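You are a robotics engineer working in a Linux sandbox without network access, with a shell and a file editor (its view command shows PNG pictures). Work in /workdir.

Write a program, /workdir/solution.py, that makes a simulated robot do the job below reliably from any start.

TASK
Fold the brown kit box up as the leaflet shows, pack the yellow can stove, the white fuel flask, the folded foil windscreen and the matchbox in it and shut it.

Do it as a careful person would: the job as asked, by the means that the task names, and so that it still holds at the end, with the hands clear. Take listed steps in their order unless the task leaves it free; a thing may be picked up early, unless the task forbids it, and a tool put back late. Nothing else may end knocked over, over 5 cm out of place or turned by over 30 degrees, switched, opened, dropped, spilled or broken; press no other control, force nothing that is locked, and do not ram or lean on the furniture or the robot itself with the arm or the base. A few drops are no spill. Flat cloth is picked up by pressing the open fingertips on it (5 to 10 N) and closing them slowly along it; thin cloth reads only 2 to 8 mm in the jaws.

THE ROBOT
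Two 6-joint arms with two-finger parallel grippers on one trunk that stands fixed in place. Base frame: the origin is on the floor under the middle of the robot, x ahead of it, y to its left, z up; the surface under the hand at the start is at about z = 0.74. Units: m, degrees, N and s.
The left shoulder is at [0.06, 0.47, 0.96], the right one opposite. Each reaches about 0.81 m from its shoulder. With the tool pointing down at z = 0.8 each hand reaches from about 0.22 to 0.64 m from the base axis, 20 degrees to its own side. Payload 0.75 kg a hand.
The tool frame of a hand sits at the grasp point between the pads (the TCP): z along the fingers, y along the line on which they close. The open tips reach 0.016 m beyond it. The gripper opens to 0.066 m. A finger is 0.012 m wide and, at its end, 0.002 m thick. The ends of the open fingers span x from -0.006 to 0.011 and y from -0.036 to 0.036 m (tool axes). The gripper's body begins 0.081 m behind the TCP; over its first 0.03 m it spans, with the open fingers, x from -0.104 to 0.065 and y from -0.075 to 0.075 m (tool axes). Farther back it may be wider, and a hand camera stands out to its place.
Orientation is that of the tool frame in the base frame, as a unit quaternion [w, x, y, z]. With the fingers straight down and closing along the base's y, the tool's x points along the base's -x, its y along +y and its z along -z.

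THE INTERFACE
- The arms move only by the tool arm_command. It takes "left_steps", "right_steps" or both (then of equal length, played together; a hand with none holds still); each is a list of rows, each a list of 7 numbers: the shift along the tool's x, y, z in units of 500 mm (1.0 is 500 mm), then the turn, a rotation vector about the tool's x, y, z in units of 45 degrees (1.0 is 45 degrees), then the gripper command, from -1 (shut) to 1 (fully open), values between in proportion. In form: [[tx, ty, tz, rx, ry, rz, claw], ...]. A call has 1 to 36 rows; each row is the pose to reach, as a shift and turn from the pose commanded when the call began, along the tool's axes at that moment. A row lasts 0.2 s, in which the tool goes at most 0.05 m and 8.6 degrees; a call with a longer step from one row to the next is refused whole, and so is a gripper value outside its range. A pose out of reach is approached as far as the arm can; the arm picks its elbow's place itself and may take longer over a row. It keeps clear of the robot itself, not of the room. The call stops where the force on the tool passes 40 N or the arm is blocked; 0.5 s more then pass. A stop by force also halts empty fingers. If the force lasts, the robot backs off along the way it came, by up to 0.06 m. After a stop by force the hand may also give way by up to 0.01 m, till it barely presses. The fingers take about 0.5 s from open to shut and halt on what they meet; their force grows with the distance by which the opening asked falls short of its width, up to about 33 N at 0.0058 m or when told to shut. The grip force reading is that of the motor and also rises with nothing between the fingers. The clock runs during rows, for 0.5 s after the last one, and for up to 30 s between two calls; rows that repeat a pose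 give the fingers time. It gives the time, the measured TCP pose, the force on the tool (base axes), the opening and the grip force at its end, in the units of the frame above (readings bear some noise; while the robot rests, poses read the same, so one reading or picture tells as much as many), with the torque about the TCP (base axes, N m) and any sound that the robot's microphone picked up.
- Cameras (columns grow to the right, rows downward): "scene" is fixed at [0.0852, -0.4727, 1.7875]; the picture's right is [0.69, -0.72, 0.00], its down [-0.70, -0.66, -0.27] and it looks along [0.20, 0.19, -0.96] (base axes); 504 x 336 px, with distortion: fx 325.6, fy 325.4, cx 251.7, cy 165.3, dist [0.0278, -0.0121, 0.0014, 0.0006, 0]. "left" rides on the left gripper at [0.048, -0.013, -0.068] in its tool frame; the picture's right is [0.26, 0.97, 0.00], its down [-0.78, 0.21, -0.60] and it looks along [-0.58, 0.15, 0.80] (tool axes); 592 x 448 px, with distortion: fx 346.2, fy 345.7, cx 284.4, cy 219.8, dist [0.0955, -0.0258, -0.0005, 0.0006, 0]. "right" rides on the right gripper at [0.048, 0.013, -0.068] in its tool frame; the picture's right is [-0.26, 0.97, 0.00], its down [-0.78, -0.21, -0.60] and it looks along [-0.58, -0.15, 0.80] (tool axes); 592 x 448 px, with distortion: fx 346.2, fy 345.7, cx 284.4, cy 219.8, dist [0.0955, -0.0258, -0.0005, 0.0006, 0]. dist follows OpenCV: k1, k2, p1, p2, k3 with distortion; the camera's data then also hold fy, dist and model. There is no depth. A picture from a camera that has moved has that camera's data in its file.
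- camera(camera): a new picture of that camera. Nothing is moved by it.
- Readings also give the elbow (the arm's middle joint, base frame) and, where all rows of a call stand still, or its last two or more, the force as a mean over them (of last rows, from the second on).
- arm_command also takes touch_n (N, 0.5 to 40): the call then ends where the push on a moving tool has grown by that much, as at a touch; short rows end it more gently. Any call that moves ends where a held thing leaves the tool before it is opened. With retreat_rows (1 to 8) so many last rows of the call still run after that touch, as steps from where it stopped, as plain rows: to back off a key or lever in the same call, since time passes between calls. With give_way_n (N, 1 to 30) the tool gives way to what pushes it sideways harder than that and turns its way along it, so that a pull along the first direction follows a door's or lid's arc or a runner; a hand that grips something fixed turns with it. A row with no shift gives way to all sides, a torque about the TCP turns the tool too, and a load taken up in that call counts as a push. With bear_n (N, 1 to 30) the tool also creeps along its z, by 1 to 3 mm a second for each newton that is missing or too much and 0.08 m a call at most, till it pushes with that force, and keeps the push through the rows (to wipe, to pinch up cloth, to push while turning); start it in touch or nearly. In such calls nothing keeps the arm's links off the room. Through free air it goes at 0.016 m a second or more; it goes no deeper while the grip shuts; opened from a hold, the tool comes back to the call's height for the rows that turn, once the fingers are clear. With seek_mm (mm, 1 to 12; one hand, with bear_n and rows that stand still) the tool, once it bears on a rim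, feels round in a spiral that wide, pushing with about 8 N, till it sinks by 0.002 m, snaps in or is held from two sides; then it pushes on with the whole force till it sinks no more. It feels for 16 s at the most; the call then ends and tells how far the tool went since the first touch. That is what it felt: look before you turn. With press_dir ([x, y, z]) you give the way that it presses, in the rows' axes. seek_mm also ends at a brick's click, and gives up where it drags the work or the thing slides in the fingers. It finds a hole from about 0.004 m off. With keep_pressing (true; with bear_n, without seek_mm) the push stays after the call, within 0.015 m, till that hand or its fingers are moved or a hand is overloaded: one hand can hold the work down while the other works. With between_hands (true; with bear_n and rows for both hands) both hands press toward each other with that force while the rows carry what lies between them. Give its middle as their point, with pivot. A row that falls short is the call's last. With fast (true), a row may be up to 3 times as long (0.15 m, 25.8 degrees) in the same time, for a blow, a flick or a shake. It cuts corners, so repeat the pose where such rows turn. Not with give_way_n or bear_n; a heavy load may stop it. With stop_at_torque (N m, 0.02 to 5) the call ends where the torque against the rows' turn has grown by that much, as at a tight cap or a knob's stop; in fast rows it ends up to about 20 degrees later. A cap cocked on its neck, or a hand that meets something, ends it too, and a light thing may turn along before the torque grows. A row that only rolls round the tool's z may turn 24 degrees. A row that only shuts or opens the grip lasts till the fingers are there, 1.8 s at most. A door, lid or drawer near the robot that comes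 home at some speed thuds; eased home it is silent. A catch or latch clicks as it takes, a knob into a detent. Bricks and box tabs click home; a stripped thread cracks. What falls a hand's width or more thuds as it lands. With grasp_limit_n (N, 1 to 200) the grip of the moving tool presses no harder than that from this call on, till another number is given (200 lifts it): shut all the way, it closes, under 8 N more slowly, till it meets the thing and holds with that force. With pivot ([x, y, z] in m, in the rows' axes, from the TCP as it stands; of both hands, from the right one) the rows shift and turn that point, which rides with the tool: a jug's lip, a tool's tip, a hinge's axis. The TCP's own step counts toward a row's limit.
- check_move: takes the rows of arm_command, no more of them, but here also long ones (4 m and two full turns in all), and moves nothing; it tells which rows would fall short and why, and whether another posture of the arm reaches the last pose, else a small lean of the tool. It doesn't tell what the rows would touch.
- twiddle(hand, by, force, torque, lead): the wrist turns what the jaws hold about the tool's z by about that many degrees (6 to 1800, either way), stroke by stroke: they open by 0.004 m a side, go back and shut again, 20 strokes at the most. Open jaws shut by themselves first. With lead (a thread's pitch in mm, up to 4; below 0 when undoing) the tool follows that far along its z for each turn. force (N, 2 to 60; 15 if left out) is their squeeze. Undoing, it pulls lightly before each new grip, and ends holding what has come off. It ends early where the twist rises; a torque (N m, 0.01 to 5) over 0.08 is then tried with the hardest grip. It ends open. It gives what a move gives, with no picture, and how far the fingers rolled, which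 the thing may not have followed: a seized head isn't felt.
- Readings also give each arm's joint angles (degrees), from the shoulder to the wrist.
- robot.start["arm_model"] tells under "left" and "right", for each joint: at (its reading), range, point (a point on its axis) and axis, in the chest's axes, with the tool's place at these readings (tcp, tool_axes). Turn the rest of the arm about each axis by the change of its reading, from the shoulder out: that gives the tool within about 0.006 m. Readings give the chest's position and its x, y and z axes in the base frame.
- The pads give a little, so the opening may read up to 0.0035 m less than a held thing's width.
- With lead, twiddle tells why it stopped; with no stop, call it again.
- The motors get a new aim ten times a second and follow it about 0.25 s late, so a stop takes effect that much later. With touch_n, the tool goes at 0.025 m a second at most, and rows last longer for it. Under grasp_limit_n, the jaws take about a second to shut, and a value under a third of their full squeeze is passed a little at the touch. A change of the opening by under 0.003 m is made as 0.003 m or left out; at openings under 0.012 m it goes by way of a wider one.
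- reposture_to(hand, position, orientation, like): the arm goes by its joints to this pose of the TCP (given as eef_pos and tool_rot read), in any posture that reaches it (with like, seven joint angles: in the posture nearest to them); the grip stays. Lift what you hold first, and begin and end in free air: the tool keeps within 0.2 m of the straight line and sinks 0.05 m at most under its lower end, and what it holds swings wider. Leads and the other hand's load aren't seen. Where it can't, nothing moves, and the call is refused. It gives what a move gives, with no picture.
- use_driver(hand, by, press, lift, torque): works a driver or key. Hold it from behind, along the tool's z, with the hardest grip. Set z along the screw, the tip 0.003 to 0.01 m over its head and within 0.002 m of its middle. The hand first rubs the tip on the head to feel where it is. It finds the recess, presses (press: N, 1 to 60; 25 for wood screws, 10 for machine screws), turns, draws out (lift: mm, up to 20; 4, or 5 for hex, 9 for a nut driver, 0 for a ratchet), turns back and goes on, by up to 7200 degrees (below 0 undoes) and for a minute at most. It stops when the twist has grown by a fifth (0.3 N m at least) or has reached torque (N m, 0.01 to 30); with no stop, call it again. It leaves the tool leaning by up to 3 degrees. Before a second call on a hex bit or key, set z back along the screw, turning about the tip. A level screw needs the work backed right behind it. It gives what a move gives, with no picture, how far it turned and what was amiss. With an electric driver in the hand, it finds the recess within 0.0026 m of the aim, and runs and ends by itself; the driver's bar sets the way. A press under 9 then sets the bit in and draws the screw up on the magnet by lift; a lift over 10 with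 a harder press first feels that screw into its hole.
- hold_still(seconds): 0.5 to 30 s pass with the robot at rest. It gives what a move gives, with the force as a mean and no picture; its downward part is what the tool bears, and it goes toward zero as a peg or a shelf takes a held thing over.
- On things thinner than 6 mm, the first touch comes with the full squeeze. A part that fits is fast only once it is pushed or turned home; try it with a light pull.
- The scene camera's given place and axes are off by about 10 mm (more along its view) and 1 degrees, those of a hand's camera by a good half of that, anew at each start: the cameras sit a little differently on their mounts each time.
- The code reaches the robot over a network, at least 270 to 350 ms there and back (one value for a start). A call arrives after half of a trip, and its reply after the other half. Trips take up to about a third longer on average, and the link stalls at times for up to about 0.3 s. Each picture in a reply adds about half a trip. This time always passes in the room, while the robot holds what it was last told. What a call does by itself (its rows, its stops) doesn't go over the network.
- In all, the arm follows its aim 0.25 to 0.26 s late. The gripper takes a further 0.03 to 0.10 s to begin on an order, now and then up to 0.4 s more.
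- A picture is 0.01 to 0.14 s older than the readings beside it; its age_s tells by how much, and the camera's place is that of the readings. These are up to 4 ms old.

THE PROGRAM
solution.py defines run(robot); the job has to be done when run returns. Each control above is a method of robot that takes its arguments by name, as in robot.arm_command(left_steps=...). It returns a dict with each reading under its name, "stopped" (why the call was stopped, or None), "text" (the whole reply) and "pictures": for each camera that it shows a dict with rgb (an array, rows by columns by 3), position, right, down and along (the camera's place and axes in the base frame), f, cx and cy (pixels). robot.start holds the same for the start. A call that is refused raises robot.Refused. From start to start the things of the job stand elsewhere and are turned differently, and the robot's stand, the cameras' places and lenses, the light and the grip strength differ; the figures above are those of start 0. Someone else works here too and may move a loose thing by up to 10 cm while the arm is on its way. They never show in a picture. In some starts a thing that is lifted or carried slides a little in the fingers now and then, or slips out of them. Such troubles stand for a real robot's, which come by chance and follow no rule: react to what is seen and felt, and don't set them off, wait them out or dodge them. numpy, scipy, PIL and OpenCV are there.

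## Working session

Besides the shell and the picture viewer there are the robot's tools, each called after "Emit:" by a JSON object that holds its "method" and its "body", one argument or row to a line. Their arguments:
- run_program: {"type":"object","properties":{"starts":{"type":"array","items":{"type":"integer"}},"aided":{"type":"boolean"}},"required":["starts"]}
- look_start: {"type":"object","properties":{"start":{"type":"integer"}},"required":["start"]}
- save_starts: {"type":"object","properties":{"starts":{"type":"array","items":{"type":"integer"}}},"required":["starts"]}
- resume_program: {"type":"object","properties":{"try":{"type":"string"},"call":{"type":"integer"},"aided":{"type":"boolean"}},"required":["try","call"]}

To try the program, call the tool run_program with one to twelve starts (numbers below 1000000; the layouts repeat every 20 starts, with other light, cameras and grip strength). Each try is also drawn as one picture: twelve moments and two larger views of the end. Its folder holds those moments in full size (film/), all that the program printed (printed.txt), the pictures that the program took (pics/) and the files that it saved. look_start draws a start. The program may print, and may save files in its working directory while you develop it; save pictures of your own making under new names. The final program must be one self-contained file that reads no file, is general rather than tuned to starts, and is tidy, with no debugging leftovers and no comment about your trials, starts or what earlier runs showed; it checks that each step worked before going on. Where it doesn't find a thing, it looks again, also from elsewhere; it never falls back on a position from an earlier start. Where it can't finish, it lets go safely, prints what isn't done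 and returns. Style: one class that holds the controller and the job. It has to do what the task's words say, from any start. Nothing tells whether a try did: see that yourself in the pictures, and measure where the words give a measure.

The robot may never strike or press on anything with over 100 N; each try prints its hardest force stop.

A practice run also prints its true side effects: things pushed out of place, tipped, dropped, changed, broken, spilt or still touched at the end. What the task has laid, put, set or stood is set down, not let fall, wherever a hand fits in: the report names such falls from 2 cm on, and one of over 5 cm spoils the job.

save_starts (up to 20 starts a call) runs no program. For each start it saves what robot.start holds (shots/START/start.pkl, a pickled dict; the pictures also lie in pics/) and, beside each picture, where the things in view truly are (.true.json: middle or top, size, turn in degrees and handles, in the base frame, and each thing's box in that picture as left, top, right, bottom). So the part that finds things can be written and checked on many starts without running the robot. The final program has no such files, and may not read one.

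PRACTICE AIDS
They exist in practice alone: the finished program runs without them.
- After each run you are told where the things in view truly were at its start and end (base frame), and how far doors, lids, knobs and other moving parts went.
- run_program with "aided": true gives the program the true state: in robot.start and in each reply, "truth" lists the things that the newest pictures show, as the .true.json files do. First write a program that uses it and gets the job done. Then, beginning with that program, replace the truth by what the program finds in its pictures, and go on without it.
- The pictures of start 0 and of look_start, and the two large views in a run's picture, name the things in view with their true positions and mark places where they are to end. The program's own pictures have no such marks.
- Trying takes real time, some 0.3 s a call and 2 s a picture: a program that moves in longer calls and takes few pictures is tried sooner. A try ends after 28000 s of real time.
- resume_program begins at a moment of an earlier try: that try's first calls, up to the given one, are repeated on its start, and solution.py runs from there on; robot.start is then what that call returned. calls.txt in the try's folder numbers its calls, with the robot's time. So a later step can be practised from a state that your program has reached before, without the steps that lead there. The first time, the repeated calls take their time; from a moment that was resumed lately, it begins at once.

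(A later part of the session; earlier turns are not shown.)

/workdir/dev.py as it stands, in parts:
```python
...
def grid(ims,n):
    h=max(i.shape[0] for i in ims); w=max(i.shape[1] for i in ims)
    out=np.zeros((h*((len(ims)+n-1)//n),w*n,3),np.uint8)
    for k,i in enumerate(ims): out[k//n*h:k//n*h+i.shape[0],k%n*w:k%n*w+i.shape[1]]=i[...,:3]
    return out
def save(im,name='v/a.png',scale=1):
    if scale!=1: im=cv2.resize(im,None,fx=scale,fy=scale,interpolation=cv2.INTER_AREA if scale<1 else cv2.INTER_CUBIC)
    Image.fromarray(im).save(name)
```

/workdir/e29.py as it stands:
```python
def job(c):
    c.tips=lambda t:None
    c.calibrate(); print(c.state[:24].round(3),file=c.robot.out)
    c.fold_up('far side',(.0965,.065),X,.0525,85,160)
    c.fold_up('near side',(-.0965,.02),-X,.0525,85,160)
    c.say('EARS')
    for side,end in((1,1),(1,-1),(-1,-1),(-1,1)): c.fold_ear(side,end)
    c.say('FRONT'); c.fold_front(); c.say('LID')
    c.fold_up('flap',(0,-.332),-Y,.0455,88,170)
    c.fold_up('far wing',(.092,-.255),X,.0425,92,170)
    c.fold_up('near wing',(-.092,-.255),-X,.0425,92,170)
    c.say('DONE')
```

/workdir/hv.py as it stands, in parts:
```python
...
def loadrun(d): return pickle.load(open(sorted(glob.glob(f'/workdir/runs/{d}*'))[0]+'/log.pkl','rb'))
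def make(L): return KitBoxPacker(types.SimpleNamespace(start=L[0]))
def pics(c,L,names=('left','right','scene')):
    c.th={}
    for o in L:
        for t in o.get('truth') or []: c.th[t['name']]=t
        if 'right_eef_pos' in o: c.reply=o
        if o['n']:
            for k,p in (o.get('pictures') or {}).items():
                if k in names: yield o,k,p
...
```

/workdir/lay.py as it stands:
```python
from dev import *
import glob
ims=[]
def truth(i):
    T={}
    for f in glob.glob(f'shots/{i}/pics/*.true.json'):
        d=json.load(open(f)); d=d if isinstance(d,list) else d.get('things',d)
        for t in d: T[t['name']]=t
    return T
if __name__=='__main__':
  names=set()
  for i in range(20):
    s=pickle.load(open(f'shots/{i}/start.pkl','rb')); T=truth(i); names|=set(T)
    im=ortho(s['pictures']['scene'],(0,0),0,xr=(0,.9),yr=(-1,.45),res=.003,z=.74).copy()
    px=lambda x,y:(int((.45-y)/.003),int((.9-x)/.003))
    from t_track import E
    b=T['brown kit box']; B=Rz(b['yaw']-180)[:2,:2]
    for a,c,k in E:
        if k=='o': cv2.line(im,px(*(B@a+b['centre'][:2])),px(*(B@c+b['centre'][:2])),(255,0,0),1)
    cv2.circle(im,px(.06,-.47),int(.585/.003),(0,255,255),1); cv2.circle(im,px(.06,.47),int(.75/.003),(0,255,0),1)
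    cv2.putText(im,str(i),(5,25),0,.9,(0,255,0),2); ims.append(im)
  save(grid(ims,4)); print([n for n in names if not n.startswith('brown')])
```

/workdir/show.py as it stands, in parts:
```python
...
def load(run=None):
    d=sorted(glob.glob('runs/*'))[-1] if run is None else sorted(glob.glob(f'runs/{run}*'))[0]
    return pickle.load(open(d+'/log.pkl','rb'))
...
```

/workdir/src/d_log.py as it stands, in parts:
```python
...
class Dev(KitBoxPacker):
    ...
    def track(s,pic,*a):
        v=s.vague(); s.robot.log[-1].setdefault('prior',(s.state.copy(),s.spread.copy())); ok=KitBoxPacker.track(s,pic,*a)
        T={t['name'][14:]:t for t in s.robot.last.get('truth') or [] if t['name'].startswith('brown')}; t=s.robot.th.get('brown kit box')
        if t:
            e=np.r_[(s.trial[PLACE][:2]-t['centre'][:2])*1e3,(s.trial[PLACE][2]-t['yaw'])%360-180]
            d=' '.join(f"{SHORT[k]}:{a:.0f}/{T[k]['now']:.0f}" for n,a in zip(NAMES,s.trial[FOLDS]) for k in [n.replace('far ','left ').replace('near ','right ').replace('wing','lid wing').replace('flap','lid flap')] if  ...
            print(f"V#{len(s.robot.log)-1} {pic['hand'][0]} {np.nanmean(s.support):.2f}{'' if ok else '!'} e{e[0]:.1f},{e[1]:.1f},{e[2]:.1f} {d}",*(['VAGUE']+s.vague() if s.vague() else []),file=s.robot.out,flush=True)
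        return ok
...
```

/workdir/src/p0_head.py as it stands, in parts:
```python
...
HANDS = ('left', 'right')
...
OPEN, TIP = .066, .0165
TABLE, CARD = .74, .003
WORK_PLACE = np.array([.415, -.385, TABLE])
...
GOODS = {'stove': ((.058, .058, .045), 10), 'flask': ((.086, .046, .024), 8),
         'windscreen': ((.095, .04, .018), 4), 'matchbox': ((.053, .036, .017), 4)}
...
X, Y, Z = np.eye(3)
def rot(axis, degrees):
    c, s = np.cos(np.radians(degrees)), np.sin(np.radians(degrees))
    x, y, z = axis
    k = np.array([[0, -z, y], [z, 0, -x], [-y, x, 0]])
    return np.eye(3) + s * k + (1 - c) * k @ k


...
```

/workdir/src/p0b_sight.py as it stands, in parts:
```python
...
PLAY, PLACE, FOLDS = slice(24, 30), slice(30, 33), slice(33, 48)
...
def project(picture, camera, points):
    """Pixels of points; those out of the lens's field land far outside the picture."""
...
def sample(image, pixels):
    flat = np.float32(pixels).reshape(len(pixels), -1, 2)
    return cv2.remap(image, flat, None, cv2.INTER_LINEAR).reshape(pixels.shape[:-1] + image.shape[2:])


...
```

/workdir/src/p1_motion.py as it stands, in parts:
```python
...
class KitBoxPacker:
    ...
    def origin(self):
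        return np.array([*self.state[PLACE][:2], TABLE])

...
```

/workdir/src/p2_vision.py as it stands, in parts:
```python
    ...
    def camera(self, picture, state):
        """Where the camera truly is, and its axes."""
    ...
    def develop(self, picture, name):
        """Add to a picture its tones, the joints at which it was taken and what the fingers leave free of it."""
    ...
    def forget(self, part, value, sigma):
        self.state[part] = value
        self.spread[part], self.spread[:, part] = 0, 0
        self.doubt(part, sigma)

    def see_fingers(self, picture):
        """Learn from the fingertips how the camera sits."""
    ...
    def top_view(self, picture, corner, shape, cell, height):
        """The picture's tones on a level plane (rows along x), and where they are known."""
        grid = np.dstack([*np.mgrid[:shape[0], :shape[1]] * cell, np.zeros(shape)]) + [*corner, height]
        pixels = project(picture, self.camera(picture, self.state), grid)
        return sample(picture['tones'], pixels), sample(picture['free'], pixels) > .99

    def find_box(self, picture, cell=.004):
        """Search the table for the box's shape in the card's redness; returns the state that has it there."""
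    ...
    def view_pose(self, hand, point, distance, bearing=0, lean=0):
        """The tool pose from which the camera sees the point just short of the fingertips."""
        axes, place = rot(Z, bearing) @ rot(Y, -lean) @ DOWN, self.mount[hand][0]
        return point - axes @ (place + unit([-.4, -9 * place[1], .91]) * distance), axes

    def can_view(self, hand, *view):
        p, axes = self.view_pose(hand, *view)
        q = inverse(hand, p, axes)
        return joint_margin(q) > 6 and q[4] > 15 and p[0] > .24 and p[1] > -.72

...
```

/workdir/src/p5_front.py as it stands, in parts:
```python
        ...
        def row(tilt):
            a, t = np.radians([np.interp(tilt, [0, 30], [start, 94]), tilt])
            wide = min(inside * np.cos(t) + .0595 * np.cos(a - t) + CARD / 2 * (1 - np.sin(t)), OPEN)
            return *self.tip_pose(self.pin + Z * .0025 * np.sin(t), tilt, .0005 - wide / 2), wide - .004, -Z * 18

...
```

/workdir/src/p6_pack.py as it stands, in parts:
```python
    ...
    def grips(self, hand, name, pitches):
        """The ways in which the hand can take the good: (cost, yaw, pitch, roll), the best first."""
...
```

```bash
cd /workdir; grep -E "^V|slid|TROUBLE" runs/100_start44/out.txt | cut -c1-130 | head -50; echo; grep -E "^V|slid|TROUBLE" runs/100_start23/out.txt | cut -c1-130 | head -40
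```

```text
V#7 r 0.91 e4.7,2.7,0.6 
V#9 r 0.89 e11.8,2.5,-0.8 
V#11 r 0.85 e10.9,4.1,0.6 
V#13 r 0.91 e10.3,4.7,0.3 
V#15 r 0.87 e9.6,4.5,0.4 
V#18 r 0.87 e9.5,4.7,0.3 
V#20 r 0.93 e9.5,4.8,0.2 
V#22 r 0.86 e9.5,4.9,0.1 
V#24 r 0.87 e9.1,5.0,0.1 
V#27 l 0.88 e9.1,5.0,0.1 
V#29 l 0.89 e9.1,4.7,0.1 
V#31 l 0.89 e9.1,4.7,0.1 
V#34 r 0.93 e9.7,4.1,0.2 
#44 slid e[-3 5 -0] F[-10 2 8] w0.0/24 b[415 -403]-1   
V#47 r 0.74 e8.4,-14.8,1.1 
#53 slid e[-0 -4 -0] F[-7 -5 7] w0.0/26 b[412 -386]0   
V#56 r 0.71 e9.1,-37.8,-0.1 
#62 slid e[4 -11 -0] F[-3 -9 15] w0.0/23 b[410 -350]0   
V#65 r 0.63 e8.7,-76.8,0.0 
#73 slid e[5 -10 -0] F[7 -5 9] w0.0/26 b[410 -311]1   
V#76 r 0.63 e7.5,-115.1,-1.7 
#84 slid e[3 -8 -0] F[3 -3 7] w0.0/26 b[412 -283]0   
V#87 r 0.63 e6.1,-140.1,-1.6 
#96 slid e[4 -14 0] F[-3 -8 11] w0.0/26 b[416 -257]0   
V#123 r 0.51! e13.5,-169.7,0.2 SL:14/13 eLB:-2/6 VAGUE far side
V#123 r 0.90 e7.4,3.1,0.9 SL:16/13 eLB:-2/6
#133 slid e[-2 -1 0] F[-7 -4 7] w0.0/26 b[412 -359]-4   
V#136 r 0.66 e14.7,109.4,0.5 eLB:-1/6
#145 slid e[0 8 0] F[7 7 5] w0.3/0 b[402 -474]-3   
V#148 r 0.38! e27.0,227.8,-3.0 
V#148 r 0.45! e124.2,191.7,-5.2 
V#150 r 0.44! e23.7,229.4,-1.8 
V#150 r 0.91 e10.6,6.3,1.3 
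#156 slid e[3 -10 -0] F[-6 -8 12] w0.0/18 b[409 -405]-1   
V#159 r 0.67 e6.3,-61.7,-0.4 eLB:-1/6
#168 slid e[4 -11 -0] F[-4 -8 12] w0.0/25 b[415 -329]-1   
V#171 r 0.61 e4.6,-140.0,-1.1 eLB:-1/6
#180 slid e[2 -10 -0] F[-5 -8 11] w0.5/0 b[415 -260]0   
V#183 r 0.57 e5.6,-208.7,-2.3 eLB:-1/6
#192 slid e[6 -11 -0] F[8 -5 9] w0.0/1 b[418 -200]0   
V#209 r 0.63 e-4.5,-268.2,1.7 SL:-1/13 eLB:-1/6 wL:2/11
#217 slid e[5 -11 -0] F[7 -6 9] w0.0/13 b[427 -141]-2   
V#220 r 0.54! e-8.7,-331.6,1.4 SL:-1/13 eLB:-0/6 wL:2/11
V#220 r 0.88 e9.1,3.7,-0.2 SL:-1/13 eLB:-1/6 wL:4/11
#229 slid e[-2 9 0] F[3 5 4] w0.1/0 b[411 -353]-1   
V#232 r 0.37! e29.4,215.1,-3.5 SL:-2/13
V#232 r 0.89 e8.6,7.3,0.7 SL:-0/13
#241 slid e[-1 7 0] F[5 4 5] w0.0/0 b[409 -383]-1   
V#244 r 0.72 e9.1,34.0,1.0 SL:2/13 eLB:-1/6
#253 slid e[-1 6 0] F[2 4 4] w0.1/0 b[410 -411]-1   

V#7 r 0.89 e4.6,-1.4,-3.0 
V#9 r 0.90 e0.7,-2.2,-1.3 
V#11 r 0.86 e-1.2,-3.7,-2.0 
V#13 r 0.88 e-2.3,-5.6,-1.1 
V#15 r 0.85 e-2.6,-5.7,-0.6 
V#18 r 0.81 e-3.2,-6.7,-0.6 
V#20 r 0.91 e-3.4,-7.7,-0.5 
V#22 r 0.80 e-3.3,-7.5,-0.5 
V#24 r 0.84 e-2.7,-6.6,-0.4 
V#27 l 0.87 e-3.8,-3.0,0.1 
V#29 l 0.83 e-3.5,-4.0,-0.0 
V#31 l 0.84 e-3.4,-4.0,-0.0 
V#34 r 0.92 e-3.9,-4.6,0.0 
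#40 slid e[5 6 -0] F[9 1 5] w0.0/16 b[412 -380]4 fl=2  
V#43 r 0.53! e0.5,31.0,10.4 
V#43 r 0.92 e-3.4,-3.7,-0.5 
V#67 r 0.92 e-4.5,-4.4,-0.4 SL:11/10
V#83 r 0.93 e-4.2,-3.5,-0.3 SL:19/18
V#99 r 0.81 e6.6,-2.3,-1.1 SL:81/19
V#119 r 0.80 e7.8,-2.2,-0.8 SL:87/9
#125 slid e[-4 -7 -0] F[-15 -7 21] w0.0/7 b[410 -384]6   
V#128 r 0.89 e-3.8,-4.3,-0.9 SL:81/9
V#145 r 0.92 e-4.5,-3.4,-0.5 SL:9/9
V#161 r 0.93 e-3.8,-4.1,-0.3 SL:15/15
V#176 r 0.83 e-0.1,-3.4,-0.0 SL:63/28
V#196 r 0.78 e15.8,-0.4,-0.3 SL:94/9
#201 slid e[1 0 -0] F[11 -4 3] w0.0/8 b[365 -387]9   
V#204 r 0.66 e27.1,-16.7,0.5 SL:100/10
#211 slid e[3 -14 0] F[3 -6 17] w0.0/18 b[392 -367]7   
V#214 r 0.53! e1.1,-36.5,1.6 SL:100/10
V#214 r 0.72 e17.3,-1.3,-0.7 SL:99/10
#220 slid e[3 4 -0] F[10 -1 4] w0.0/14 b[373 -385]7   
V#223 r 0.63 e29.9,14.1,0.3 SL:105/10
#229 slid e[5 7 1] F[9 1 6] w0.0/10 b[369 -397]4 wL=2  
V#232 r 0.56 e31.7,23.7,2.1 SL:106/10
V#234 r 0.64 e24.3,27.9,0.1 SL:110/10
#241 slid e[-2 9 0] F[5 5 5] w0.0/19 b[393 -411]2   
V#244 r 0.58 e-5.7,48.9,0.4 SL:110/10
#250 slid e[-5 14 -0] F[-11 6 17] w0.0/10 b[420 -429]-1   
V#253 r 0.51! e-31.2,64.6,1.2 SL:113/10
```

```bash
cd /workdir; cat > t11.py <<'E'
from hv import *
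from lay import truth
c=make([pickle.load(open('shots/0/start.pkl','rb'))])
N={'stove':'yellow can stove','flask':'white fuel flask','windscreen':'folded foil windscreen','matchbox':'matchbox'}
for n in range(20):
    T=truth(n); out=[]
    c.goods={k:(np.array(T[v]['centre']),T[v]['yaw']) for k,v in N.items() if v in T}
    for k in c.goods:
        r=c.grips('right',k,(-10,0,10)); 
        if r: out.append(f"{k[0]}:R{r[0][2]}/{r[0][3]}"); continue
        w=sorted([(*g,h) for h in HANDS for g in c.grips(h,k,range(-40,41,10))])
        out.append(f"{k[0]}:{w[0][4][0]}{w[0][2]}/{w[0][3]}" if w else f"{k[0]}:NONE")
    print(n,*out,len(c.goods))
E
python3 t11.py
```

```text
0 s:R10/0 f:R10/0 w:R0/0 m:l0/0 4
1 s:l0/0 f:l0/0 w:l0/6 m:l0/0 4
2 s:R10/0 f:l0/0 w:l0/0 m:R10/0 4
3 s:R0/0 f:l-10/0 w:l10/0 m:R10/0 4
4 s:R10/0 f:l10/0 w:l0/0 m:R0/0 4
5 s:R10/-12 f:l0/0 w:l10/0 m:l0/0 4
6 s:l0/0 f:l0/0 w:l0/0 m:l0/0 4
7 s:l-20/0 f:l-10/0 w:l-10/0 m:l0/0 4
8 s:R10/-12 f:R10/0 w:R0/0 m:l0/0 4
9 s:l0/0 f:l0/0 w:l0/0 m:l10/12 4
10 s:R10/0 f:l0/0 w:l-10/0 m:R10/0 4
11 s:R10/-12 f:l0/0 w:l0/0 m:l0/0 4
12 s:l-30/0 f:l20/0 w:l0/0 m:l40/12 4
13 s:l0/0 f:l0/0 w:l0/0 m:l20/0 4
14 s:l0/0 f:l0/0 w:l0/0 m:l0/0 4
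15 s:l0/0 f:l0/0 w:l0/0 m:l0/0 4
16 s:l0/0 f:l0/0 w:R10/0 m:l0/0 4
17 s:R0/0 f:R10/12 w:l30/0 m:R10/0 4
18 s:R0/0 f:R10/6 w:l20/0 m:R0/0 4
19 s:l0/0 f:l0/0 w:l0/0 m:l0/0 4
```

```bash
cd /workdir && cat > t12.py <<'E'
from hv import *
N={'stove':'yellow can stove','flask':'white fuel flask','windscreen':'folded foil windscreen','matchbox':'matchbox'}
D=('099_start1','099_start23','099_start44','099_start67','099_start88','099_start110')
def calib(d):
    L=loadrun(d); c=make(L); list(pics(c,L)); t=c.th['brown kit box']; c.forget(PLACE,[*t['centre'][:2],t['yaw']%360-180],[.0005,.0005,.3]); c.card={}
    for h in('right','left'):
        for o,k,p in pics(c,L,[h]):
            if o['tag'] not in('high','cal'): continue
            p=c.develop(p,h)
            if h not in c.fingers_seen: c.see_fingers(p); c.track(p,c.find_box(p),(40,24,10)); v,kn=c.top_view(p,c.origin[:2]-.07,(35,35),.004,.743); c.card[h]=np.median(v[kn],0)
            else: c.track(p,None,(40,16))
    return c,L
if __name__=='__main__':
  ims=[]; np.set_printoptions(precision=2)
  for d in D:
    c,L=calib(d); print(d,c.card['left'],c.card['right']); row={}
    for o,k,p in pics(c,L,['left']):
        if o['tag'] in N:
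            p=c.develop(p,'left'); t=c.th[N[o['tag']]]; g=np.dstack([*(np.mgrid[:240,:160][::1]-np.array([120,80])[:,None,None])*.0005,np.zeros((240,160))])@rot(Z,t['yaw']).T+[*t['centre'][:2],t['foot_top_z'][1]]
            px=project(p,c.camera(p,c.state),g); im=sample(p['rgb'],px).copy(); T=sample(p['tones'],px)-c.card['left']*[0,1,1]
            a,b=np.array(GOODS[o['tag']][0][:2])*1000; cv2.rectangle(im,(int(80-b),int(120-a)),(int(80+b),int(120+a)),(0,255,0),1); row[o['tag']]=im
            f=lambda x,y:np.median(T[120+2*x-5:120+2*x+5,80+2*y-5:80+2*y+5].reshape(-1,3),0)
            if o['tag']=='flask': print(' white',f(-30,0),f(20,0),'cap',f(37,0),f(-37,0),'board',f(0,35))
            if o['tag']=='stove': print(' top',f(0,18),'yellow',T.reshape(-1,3)[np.argsort(T[...,2].ravel())[-600]])
            if o['tag']=='windscreen': print(' foil',f(25,0),f(-25,5),'band',T[105:135,70:90].mean(1)[T[105:135,70:90,0].mean(1).argmin()])
    ims+=[row.get(k,np.zeros((240,160,3),np.uint8)) for k in N]
  save(grid(ims,8))
E
python3 t12.py
```

```text
099_start1 [5.16 0.12 0.22] [5.03 0.18 0.27]
 top [ 3.9  -0.29 -0.16] yellow [4.31 0.15 1.76]
 white [ 5.13 -0.16 -0.23] [ 4.64 -0.17 -0.24] cap [ 3.66  1.24 -0.02] [ 5.13 -0.16 -0.23] board [ 3.68 -0.1  -0.12]
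 foil [ 5.55 -0.17 -0.22] [ 5.25 -0.21 -0.34] band [ 4.77 -0.42 -0.06]
099_start23 [4.82 0.27 0.4 ] [4.79 0.28 0.35]
 top [ 5.   -0.27 -0.23] yellow [3.95 0.22 1.93]
 white [ 5.06 -0.2  -0.29] [ 4.99 -0.16 -0.26] cap [ 4.15  0.87 -0.2 ] [ 5.01 -0.2  -0.29] board [ 4.46 -0.07 -0.13]
 foil [ 5.16 -0.22 -0.33] [ 5.16 -0.22 -0.33] band [ 4.25 -0.51 -0.01]
099_start44 [4.66 0.27 0.36] [4.79 0.28 0.36]
 white [ 5.42 -0.21 -0.26] [ 5.14 -0.2  -0.27] cap [ 3.93  1.23 -0.  ] [ 5.4  -0.2  -0.25] board [ 4.54 -0.07 -0.11]
 foil [ 4.37 -0.2  -0.28] [ 4.88 -0.24 -0.34] band [ 4.31 -0.61  0.03]
099_start67 [5.09 0.22 0.34] [5.14 0.21 0.34]
 white [ 5.51 -0.19 -0.28] [ 5.25 -0.17 -0.28] cap [ 4.18  1.06 -0.12] [ 5.5  -0.19 -0.28] board [ 4.8  -0.04 -0.11]
 foil [ 5.09 -0.21 -0.34] [ 5.56 -0.22 -0.35] band [ 4.66 -0.54  0.  ]
099_start88 [4.92 0.25 0.34] [5.02 0.24 0.36]
 top [ 4.51 -0.25 -0.16] yellow [3.78 0.02 1.43]
 white [ 5.05 -0.2  -0.31] [ 5.4  -0.17 -0.26] cap [ 4.48  0.75 -0.11] [ 5.01 -0.2  -0.31] board [ 4.4  -0.06 -0.13]
099_start110 [4.98 0.21 0.34] [5.02 0.2  0.36]
 top [ 4.61 -0.25 -0.26] yellow [3.9  0.14 1.57]
 white [ 5.15 -0.16 -0.26] [ 5.15 -0.16 -0.26] cap [ 3.6   1.22 -0.04] [ 5.13 -0.16 -0.25] board [ 4.55 -0.05 -0.12]
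 foil [ 4.85 -0.16 -0.28] [ 4.64 -0.16 -0.27] band [ 4.16 -0.51  0.04]
```

View /workdir/v/a.png

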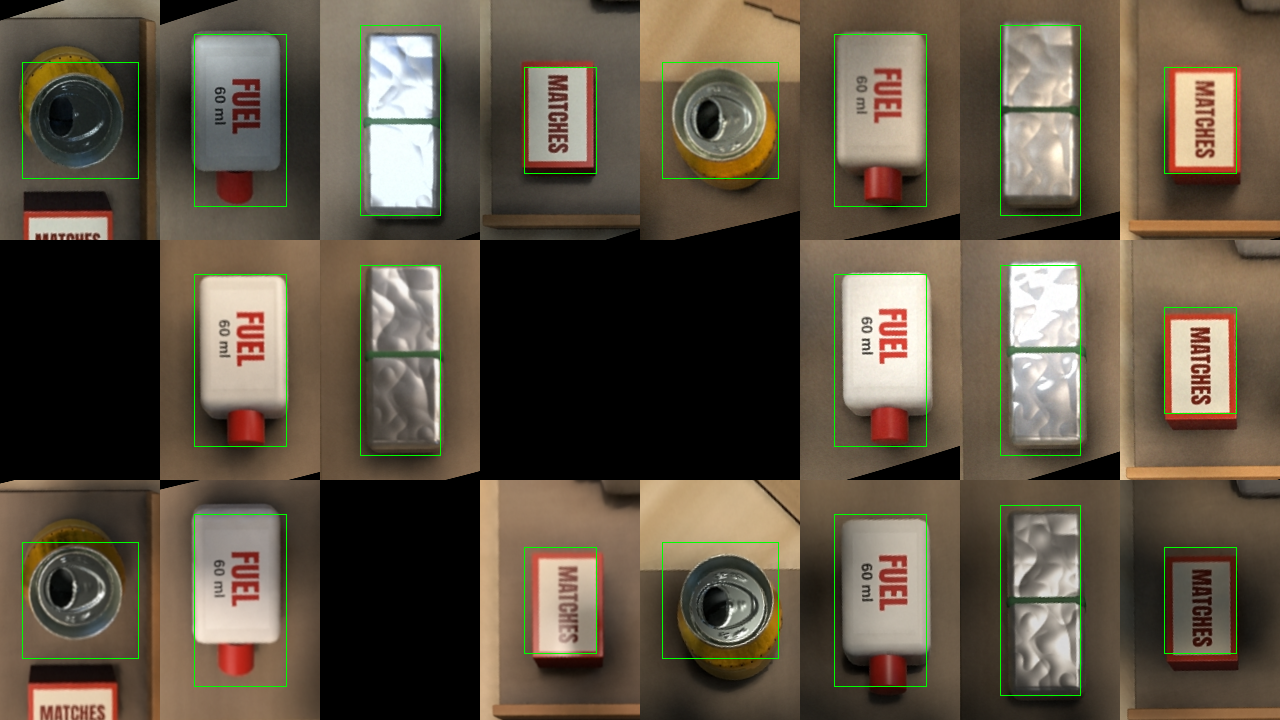

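```bash
cd /workdir && cat >> src/p0b_sight.py <<'E'


# ---- the goods and their board: the coloured parts of each (colour, outline, lowest and highest point), the top last
def oblong(x0, x1, half_width):
    return np.array([[x, y, 0] for x in (x0, x1) for y in (-half_width, half_width)])


def disc(radius):
    return np.array([rot(Z, angle) @ X * radius for angle in range(0, 360, 18)])


LOOKS = {'stove': [('yellow', disc(.028), .003, .036), ('pale', disc(.024), .045, .045)],
         'flask': [('red', oblong(.025, .043, .009), .006, .019), ('pale', oblong(-.042, .025, .021), .005, .023)],
         'windscreen': [('pale', oblong(-.046, .046, .018), .006, .018), ('green', oblong(-.002, .002, .018), .018, .018)],
         'matchbox': [('red', oblong(-.0265, .0265, .018), .015, .017), ('pale', oblong(-.022, .022, .0145), .017, .017)],
         'board': [('dull', oblong(-BOARD[0] / 2, BOARD[0] / 2, BOARD[1] / 2), BOARD[2], BOARD[2])]}


def colour_maps(red, yellow):
    """How much each pixel is of each colour, from how much redder and yellower it is than the card."""
    def ramp(values, none, full):
        return np.float32(np.clip((values - none) / (full - none), 0, 1))

    return {'pale': ramp(red + yellow, -.26, -.38) * ramp(yellow, -.6, -.45) * ramp(red, -.42, -.32),
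            'red': ramp(red, .15, .5), 'yellow': ramp(yellow, .4, .9), 'green': ramp(red - yellow, -.1, -.35),
            'dull': np.maximum(ramp(yellow, -.04, -.1), ramp(red + yellow, .3, .6))}
E
sed -i 's/^TABLE, CARD = .74, .003/TABLE, CARD = .74, .003\nBOARD = (.17, .28, .009)/' src/p0_head.py
cat > src/p3_goods.py <<'E'

    # ------------------------------------------------------------------ seeing the goods
    def match(self, picture, name, foot, radius, cell, yaws):
        """Search round a foot point for a thing's coloured parts; returns the best score, foot point and yaw."""
        parts = LOOKS[name]
        half = int((max(np.linalg.norm(part[1], axis=1).max() for part in parts) + .025) / cell)
        n, level = half + int(radius / cell), foot[2] + parts[-1][3]
        view, known = self.top_view(picture, foot[:2] - n * cell, (2 * n + 1, 2 * n + 1), cell, level)
        maps = colour_maps(*np.moveaxis(view[..., 1:] - self.card_tone[picture['hand']], -1, 0))
        eye, best = self.camera(picture, self.state)[0], (0, foot, 0)
        rim = cv2.getStructuringElement(cv2.MORPH_ELLIPSE, (2 * int(.003 / cell) + 5,) * 2)
        for yaw in yaws:
            label = np.zeros((2 * half + 1, 2 * half + 1), np.uint8)
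            for i, (_, outline, *heights) in enumerate(parts, 1):
                rays = np.vstack([outline @ rot(Z, yaw).T + foot + Z * height for height in heights]) - eye
                shadow = (eye + rays * (level - eye[2]) / rays[:, 2:] - foot)[:, 1::-1] / cell + half
                cv2.fillConvexPoly(label, cv2.convexHull(np.int32(shadow * 16)), i, shift=4)
            score = 1
            for i, (colour, *_) in enumerate(parts, 1):
                inside = np.float32(label == i)
                around = cv2.dilate(inside, rim) - inside
                seen = [cv2.filter2D(np.float32(known), -1, area) + .25 * area.sum() + 1 for area in (inside, around)]
                within = cv2.filter2D(maps[colour] * known, -1, inside) / seen[0]
                beyond = (cv2.filter2D((maps[colour] - .3) * known, -1, around) / seen[1] + .3).clip(0)
                score = score * (.05 + (1.25 * within - beyond).clip(0)[half:-half, half:-half]) ** (1 / len(parts))
            if score.max() > best[0]:
                best = score.max(), foot + np.append(np.unravel_index(score.argmax(), score.shape), 0) * cell - [(n - half) * cell] * 2 - 0 * Z[2] if False else \
                    foot + np.array([*np.unravel_index(score.argmax(), score.shape), n - half]) * cell - (n - half) * cell, yaw
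        return best

    def ground(self, point):
        """The point on whatever lies under it: the box's floor, the board or the table."""
        if np.abs((point - self.origin) @ self.axes)[:2].max() < .0965:
            return np.array([*point[:2], TABLE + CARD])
        return np.array([*point[:2], TABLE + BOARD[2] * (self.off_board(point) < 0)])

    def off_board(self, point):
        """How far a point is outside the board's outline, or inside (below 0)."""
        foot, yaw = self.board
        return (np.abs((point - foot) @ rot(Z, yaw))[:2] - np.array(BOARD[:2]) / 2).max()

    def find_good(self, picture, name, point, radius):
        """The score, foot point and yaw of the good's best match within the radius."""
        round_ = name == 'stove'
        _, foot, yaw = self.match(picture, name, self.ground(point), radius, .0025 if radius > .05 else .0015,
                                  [0] if round_ else range(0, 360 if name == 'flask' else 180, 10))
        return self.match(picture, name, self.ground(foot), .02 if round_ else .008, .0008,
                          [0] if round_ else range(yaw - 8, yaw + 9, 2))
E
python3 - <<'E'
s=open('/workdir/src/p3_goods.py').read()
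a=s.index("                best = score.max(), foot + np.append"); b=s.index("        return best")
s=s[:a]+"""                shift = np.array(np.unravel_index(score.argmax(), score.shape)) - (n - half)
                best = score.max(), foot + np.append(shift, 0) * cell, yaw
"""+s[b:]
open('/workdir/src/p3_goods.py','w').write(s)
E
cat > t13.py <<'E'
from t12 import *
ims=[]; np.set_printoptions(precision=0)
for d in D:
    c,L=calib(d); c.card_tone={h:v[1:] for h,v in c.card.items()}; c.board=None
    for o,k,p in pics(c,L,['left']):
        p=c.develop(p,'left'); out=[]; t0=time.time()
        if o['tag']=='survey':
            s,f,y=c.match(p,'board',np.array([.44,.1,TABLE]),.22,.005,range(0,180,5)); t=c.th['kit goods board']; out.append(f"B {s:.2f} {(f-t['centre'])[:2]*1e3} {(y-t['yaw']+90)%180-90:.0f}")
            if c.board is None or s>c.bs: c.board=f,y; c.bs=s
            if len(ims)<12:
                v,kn=c.top_view(p,np.array([.15,-.25]),(200,230),.003,.76); m=colour_maps(*np.moveaxis(v[...,1:]-c.card_tone['left'],-1,0))
                ims.append(np.uint8(np.clip(np.dstack([m['red']+m['yellow']+m['pale']*.8,m['yellow']+m['green']+m['pale']*.8,m['pale']*.8+m['dull']*.5])*kn[...,None]+.2*~kn[...,None],0,1)*255))
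        for n in (N if o['tag']=='survey' else [o['tag']] if o['tag'] in N else []):
            t=c.th[N[n]]; s,f,y=c.find_good(p,n,*((np.array([.45,.08,0]),.28) if o['tag']=='survey' else (np.array(t['centre']),.04)))
            out.append(f"{n[0]} {s:.2f} {(f-[*t['centre'][:2],t['foot_top_z'][0]])*1e3} {0 if n=='stove' else (y-t['yaw']+90)%180-90:.0f}")
        if out: print(d[9:],o['tag'][:3],' | '.join(out),f'{time.time()-t0:.1f}s')
save(grid(ims,6))
E
python3 t13.py
```

```text
1 sur B 0.50 [ 7. -6.] 2 | s 0.56 [ 1. -3.  0.] 0 | f 0.80 [ 3. -3.  0.] 1 | w 0.56 [ 2. -3.  0.] -1 | m 0.20 [ 28. -98.   0.] -49 4.6s
1 sur B 0.59 [  2. -11.] -3 | s 0.47 [ 1. -2.  0.] 0 | f 0.82 [ 3. -2.  0.] 1 | w 0.43 [-135.   99.    0.] 43 | m 0.20 [ 28. -97.   0.] -49 4.6s
1 sto s 0.72 [ 2. -1.  0.] 0 0.0s
1 fla f 0.81 [ 2. -1.  0.] -1 0.8s
1 win w 0.64 [0. 2. 0.] -1 0.5s
1 mat m 0.29 [ 3. -2.  0.] 1 0.4s
23 sur B 0.47 [13.  1.] 0 | s 0.72 [ 5. -2.  0.] 0 | f 0.79 [ 6. -3.  0.] 2 | w 0.31 [-127. -110.    0.] -8 | m 0.57 [2. 0. 0.] 0 4.5s
23 sur B 0.47 [93. 61.] 55 | s 0.69 [ 6. -5. -9.] 0 | f 0.73 [ 4. -3.  0.] 0 | w 0.35 [-121. -113.   -9.] -18 | m 0.35 [ 5. -2. -9.] 2 4.5s
23 sto s 0.74 [ 5. -5. -9.] 0 0.0s
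23 fla f 0.77 [ 4. -5.  0.] 0 0.8s
23 win w 0.58 [ 3. -5.  0.] 2 0.5s
23 mat m 0.43 [ 1. -1. -9.] 0 0.4s
44 sur B 0.53 [-18.   6.] -6 | s 0.74 [ 3. -2.  0.] 0 | f 0.72 [ 5. -3.  0.] -1 | w 0.31 [  55. -163.    0.] -67 | m 0.43 [ 3. -0.  0.] 1 4.5s
44 sur B 0.58 [-58.  71.] 89 | s 0.18 [-73. 173.   0.] 0 | f 0.31 [ -35. -102.   -9.] 85 | w 0.38 [4. 0. 0.] 1 | m 0.52 [ 7. -4. -9.] -1 4.5s
44 fla f 0.77 [ 5. -2.  0.] 1 0.8s
44 win w 0.73 [ 3. -2.  0.] 1 0.5s
67 sur B 0.45 [10.  7.] 2 | s 0.72 [4. 2. 0.] 0 | f 0.54 [5. 2. 0.] 4 | w 0.30 [ -84. -140.    0.] -4 | m 0.62 [2. 1. 0.] 2 4.6s
67 sur B 0.48 [10.  7.] 2 | s 0.28 [3. 2. 0.] 0 | f 0.77 [4. 1. 0.] 2 | w 0.29 [-2. -2.  0.] -6 | m 0.66 [1. 2. 0.] 0 4.6s
67 fla f 0.79 [ 3. -5.  0.] 2 0.8s
67 win w 0.69 [ 2. -5.  0.] 2 0.5s
67 mat m 0.66 [-2. -2.  0.] 0 0.4s
88 sur B 0.54 [-3. -7.] -1 | s 0.30 [-5. -0.  0.] 0 | f 0.80 [-4. -1.  0.] 1 | w 0.39 [-69. 159.   0.] 35 | m 0.45 [-5.  1.  0.] 1 4.7s
88 sur B 0.60 [67. 23.] -1 | s 0.18 [ 45. -81.   0.] 0 | f 0.71 [-1. -2.  0.] 1 | w 0.23 [229. 281.  -9.] 17 | m 0.47 [-4.  1.  0.] 1 4.7s
88 sto s 0.70 [ 0. -2. -9.] 0 0.0s
88 fla f 0.78 [-3. -2.  0.] 1 0.8s
88 mat m 0.54 [-4.  4.  0.] 1 0.4s
110 sur B 0.48 [5. 4.] 4 | s 0.67 [-1. -5.  0.] 0 | f 0.76 [-1. -5.  0.] 1 | w 0.58 [-2. -3.  0.] 1 | m 0.38 [-3. -3.  0.] -1 4.6s
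110 sur B 0.51 [ 5. -1.] 4 | s 0.70 [-0. -4.  0.] 0 | f 0.70 [ 1. -5.  0.] 1 | w 0.61 [-1. -3.  0.] 1 | m 0.25 [99. 31.  0.] -83 4.5s
110 sto s 0.69 [-2. -2.  0.] 0 0.0s
110 fla f 0.75 [ 0. -4.  0.] 1 0.7s
110 win w 0.70 [-2. -2.  0.] 1 0.5s
110 mat m 0.64 [-3. -4.  0.] 1 0.4s
```

View /workdir/v/a.png

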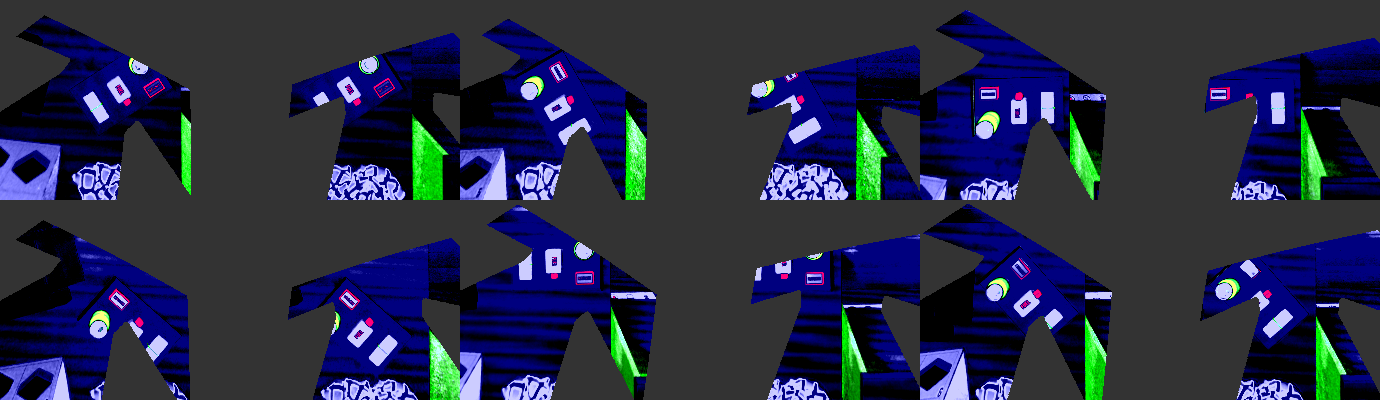

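```bash
cd /workdir && python3 - <<'E'
s=open('src/p0b_sight.py').read()
a=s.index("def colour_maps")
s=s[:a]+'''def colour_map(colour, light, red, yellow):
    """How much each pixel is of that colour, from how much lighter it is than the table and how much
    redder and yellower than the card."""
    def ramp(values, none, full):
        return np.clip((values - none) / (full - none), 0, 1)

    return {'pale': lambda: ramp(red + yellow, -.26, -.38) * ramp(yellow, -.6, -.45) * ramp(red, -.45, -.35),
            'red': lambda: ramp(red, .15, .5),
            'cream': lambda: ramp(red, .3, .05),
            'yellow': lambda: ramp(yellow, .4, .9),
            'green': lambda: ramp(red - yellow, -.05, -.3) * ramp(red, -.2, -.3),
            'dull': lambda: np.maximum(ramp(yellow + .2 * light, -.1, -.18), ramp(red + yellow, .3, .6))}[colour]()
'''
s=s.replace("('pale', oblong(-.022, .022, .0145), .017, .017)","('cream', oblong(-.022, .022, .0145), .017, .017)")
open('src/p0b_sight.py','w').write(s)
s=open('src/p3_goods.py').read()
a=s.index("    def match("); b=s.index("    def ground")
s=s[:a]+'''    def mosaic(self, pictures, colour, corner, size, cell, level):
        """A map of a colour on a level plane, from all the pictures that show it."""
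        total, count = .003, .01
        for picture in pictures:
            view, known = self.top_view(picture, corner, (size, size), cell, level)
            view -= [np.percentile(picture['tones'][::4, ::4, 0], 85), *self.card_tone[picture['hand']]]
            total, count = total + colour_map(colour, *np.moveaxis(view, -1, 0)) * known, count + known
        return np.float32(total / count)

    def match(self, pictures, name, foot, radius, cell, yaws, taken=()):
        """Search round a foot point for a thing's coloured parts, away from the places that are taken;
        returns the best score, foot point and yaw."""
        parts = LOOKS[name]
        half, n = int((max(np.linalg.norm(part[1], axis=1).max() for part in parts) + .025) / cell), int(radius / cell)
        level = foot[2] + parts[-1][3]
        maps = [self.mosaic(pictures, part[0], foot[:2] - (half + n) * cell, 2 * (half + n) + 1, cell, level) for part in parts]
        feet = foot + np.dstack([*np.mgrid[-n:n + 1, -n:n + 1] * cell, np.zeros((2 * n + 1, 2 * n + 1))])
        free = np.all([np.linalg.norm(feet - place, axis=2) > .04 for place in taken], 0)
        eye, best = np.mean([self.camera(picture, self.state)[0] for picture in pictures], 0), (0, foot, 0)
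        rim = cv2.getStructuringElement(cv2.MORPH_ELLIPSE, (2 * int(.003 / cell) + 5,) * 2)
        for yaw in yaws:
            label = np.zeros((2 * half + 1, 2 * half + 1), np.uint8)
            for i, (_, outline, *heights) in enumerate(parts, 1):
                rays = np.vstack([outline @ rot(Z, yaw).T + foot + Z * height for height in heights]) - eye
                shadow = (eye + rays * (level - eye[2]) / rays[:, 2:] - foot)[:, 1::-1] / cell + half
                cv2.fillConvexPoly(label, cv2.convexHull(np.int32(shadow * 16)), i, shift=4)
            score = free
            for i, colour in enumerate(maps, 1):
                inside = np.float32(label == i)
                around = cv2.dilate(inside, rim) - inside
                contrast = cv2.filter2D(colour, -1, inside / max(inside.sum(), 1) - .8 * around / max(around.sum(), 1))
                score = score * (.05 + contrast[half:-half, half:-half].clip(0)) ** (1 / len(parts))
            if score.max() > best[0]:
                best = score.max(), feet[np.unravel_index(score.argmax(), score.shape)], yaw
        return best

'''+s[b:]
a=s.index("    def find_good")
s=s[:a]+'''    def find_good(self, pictures, name, point, radius, taken=()):
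        """The score, foot point and yaw of the good's best match within the radius."""
        turns = {'stove': 1, 'flask': 360}.get(name, 180)
        _, foot, yaw = self.match(pictures, name, self.ground(point), radius, .002, range(0, turns, 10), taken)
        return self.match(pictures, name, self.ground(foot), .02 if turns == 1 else .008, .0008, range(yaw - 8, yaw + 9, 2)[:turns])
'''
open('src/p3_goods.py','w').write(s)
E
cat > t13.py <<'E'
from t12 import *
ims=[]; np.set_printoptions(precision=0)
for d in D:
    c,L=calib(d); c.card_tone={h:v[1:] for h,v in c.card.items()}
    P=[c.develop(p,'left') for o,k,p in pics(c,L,['left']) if o['tag']=='survey']; out=[]; t0=time.time()
    s,*c.board=c.match(P,'board',np.array([.44,.1,TABLE]),.22,.005,range(0,180,4)); f,y=c.board; t=c.th['kit goods board']; out.append(f"B {s:.2f} {(f-t['centre'])[:2]*1e3} {(y-t['yaw']+90)%180-90:.0f}")
    ims.append(np.uint8(255*c.mosaic(P,'dull',np.array([.15,-.25]),200,.003,.749))[...,None].repeat(3,2)); taken=[]
    def rep(n,s,f,y): t=c.th[N[n]]; return f"{n[0]} {s:.2f} {(f-[*t['centre'][:2],t['foot_top_z'][0]])*1e3} {0 if n=='stove' else (y-t['yaw']+90)%180-90:.0f}"
    for n in ('stove','flask','matchbox','windscreen'):
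        s,f,y=c.find_good(P,n,np.array([.45,.08,0]),.28,taken); taken.append(f); out.append(rep(n,s,f,y)+' 2nd %.2f'%c.find_good(P,n,np.array([.45,.08,0]),.28,taken)[0])
    print(d[9:],' | '.join(out),f'{time.time()-t0:.1f}s')
    print('     ',*[rep(o['tag'],*c.find_good([c.develop(p,'left')],o['tag'],np.array(c.th[N[o['tag']]]['centre']),.04)) for o,k,p in pics(c,L,['left']) if o['tag'] in N])
save(grid(ims,6))
# coverage
G=np.dstack([*np.meshgrid(np.arange(.25,.66,.015),np.arange(-.2,.36,.015)),np.zeros((38,28))+.76]).reshape(-1,3); p=P[0]; C=[]
for x in np.arange(.3,.6,.05):
  for y in np.arange(-.1,.3,.05):
    for b in range(-120,61,30):
      for l in(-20,-10,0):
        v=(np.array([x,y,TABLE]),.42,b,l)
        if c.can_view('left',*v):
            t,r=c.view_pose('left',*v); cam=t+r@c.mount['left'][0],r@c.mount['left'][1]; fr=cv2.erode(p['free'],np.ones((21,21)))
            dd=np.linalg.norm(G-cam[0],axis=1); C.append(((x,y,b,l),(sample(fr,project(p,cam,G)[:,None])[:,0]>.99)&((cam[0][2]-.76)/dd>.74)))
cov=np.zeros(len(G))
for k in range(4):
    v,m=max(C,key=lambda a:(a[1]*.15**cov).sum()); cov+=m; print([round(float(a),2) for a in v],(cov>0).mean().round(2),(cov>1).mean().round(2))
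E
python3 t13.py
```

```text
1 B 0.74 [ 2. -6.] -1 | s 0.56 [ 1. -3.  0.] 0 2nd 0.18 | f 0.85 [ 3. -2.  0.] 1 2nd 0.34 | m 0.77 [ 2. -2.  0.] -1 2nd 0.31 | w 0.70 [ 2. -3.  0.] -1 2nd 0.30 2.9s
      s 0.79 [ 2. -1.  0.] 0 f 0.86 [2. 0. 0.] -1 w 0.73 [0. 1. 0.] -1 m 0.77 [ 3. -2.  0.] 1
23 B 0.76 [13.  6.] 0 | s 0.80 [ 3. -1.  0.] 0 2nd 0.18 | f 0.83 [ 6. -3.  0.] 2 2nd 0.26 | m 0.72 [ 2. -0.  0.] 0 2nd 0.36 | w 0.32 [ 11. 177.  -9.] 72 2nd 0.34 2.9s
      s 0.80 [ 2. -2.  0.] 0 f 0.82 [ 3. -5.  0.] 0 w 0.66 [ 3. -4.  0.] 2 m 0.77 [ 1. -2.  0.] 0
44 B 0.83 [-3.  1.] -1 | s 0.80 [ 3. -2.  0.] 0 2nd 0.18 | f 0.76 [ 7. -2.  0.] 1 2nd 0.32 | m 0.60 [4. 1. 0.] 1 2nd 0.26 | w 0.54 [ 4. -2.  0.] 1 2nd 0.35 2.9s
      f 0.83 [ 4. -1.  0.] 1 w 0.81 [ 3. -2.  0.] 1
67 B 0.74 [ 5. 12.] 2 | s 0.82 [3. 1. 0.] 0 2nd 0.15 | f 0.78 [4. 1. 0.] 2 2nd 0.30 | m 0.75 [1. 1. 0.] 0 2nd 0.32 | w 0.47 [1. 3. 0.] 2 2nd 0.33 2.9s
      f 0.84 [ 2. -5.  0.] 0 w 0.77 [ 2. -5.  0.] 2 m 0.75 [-3. -3.  0.] 0
88 B 0.72 [-3.  3.] -1 | s 0.42 [-3. -1.  0.] 0 2nd 0.18 | f 0.77 [-3. -2.  0.] 3 2nd 0.31 | m 0.68 [-5.  1.  0.] 1 2nd 0.30 | w 0.34 [230. 280.  -9.] 21 2nd 0.34 2.9s
      s 0.77 [-3. -3.  0.] 0 f 0.83 [-3. -3.  0.] 1 m 0.65 [-3.  3.  0.] 1
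110 B 0.86 [0. 4.] 1 | s 0.73 [-1. -4.  0.] 0 2nd 0.18 | f 0.78 [-1. -5.  0.] -1 2nd 0.31 | m 0.41 [-2. -2.  0.] -1 2nd 0.24 | w 0.76 [-2. -3.  0.] 1 2nd 0.34 3.0s
      s 0.75 [-2. -2.  0.] 0 f 0.80 [ 0. -4.  0.] 1 w 0.78 [-2. -2.  0.] 1 m 0.74 [-3. -4.  0.] 1
[0.4, 0.2, -90.0, -20.0] 0.61 0.0
[0.4, 0.1, -120.0, -20.0] 0.82 0.34
[0.35, 0.05, -30.0, -10.0] 0.89 0.53
[0.35, 0.25, 0.0, -20.0] 0.91 0.74
```

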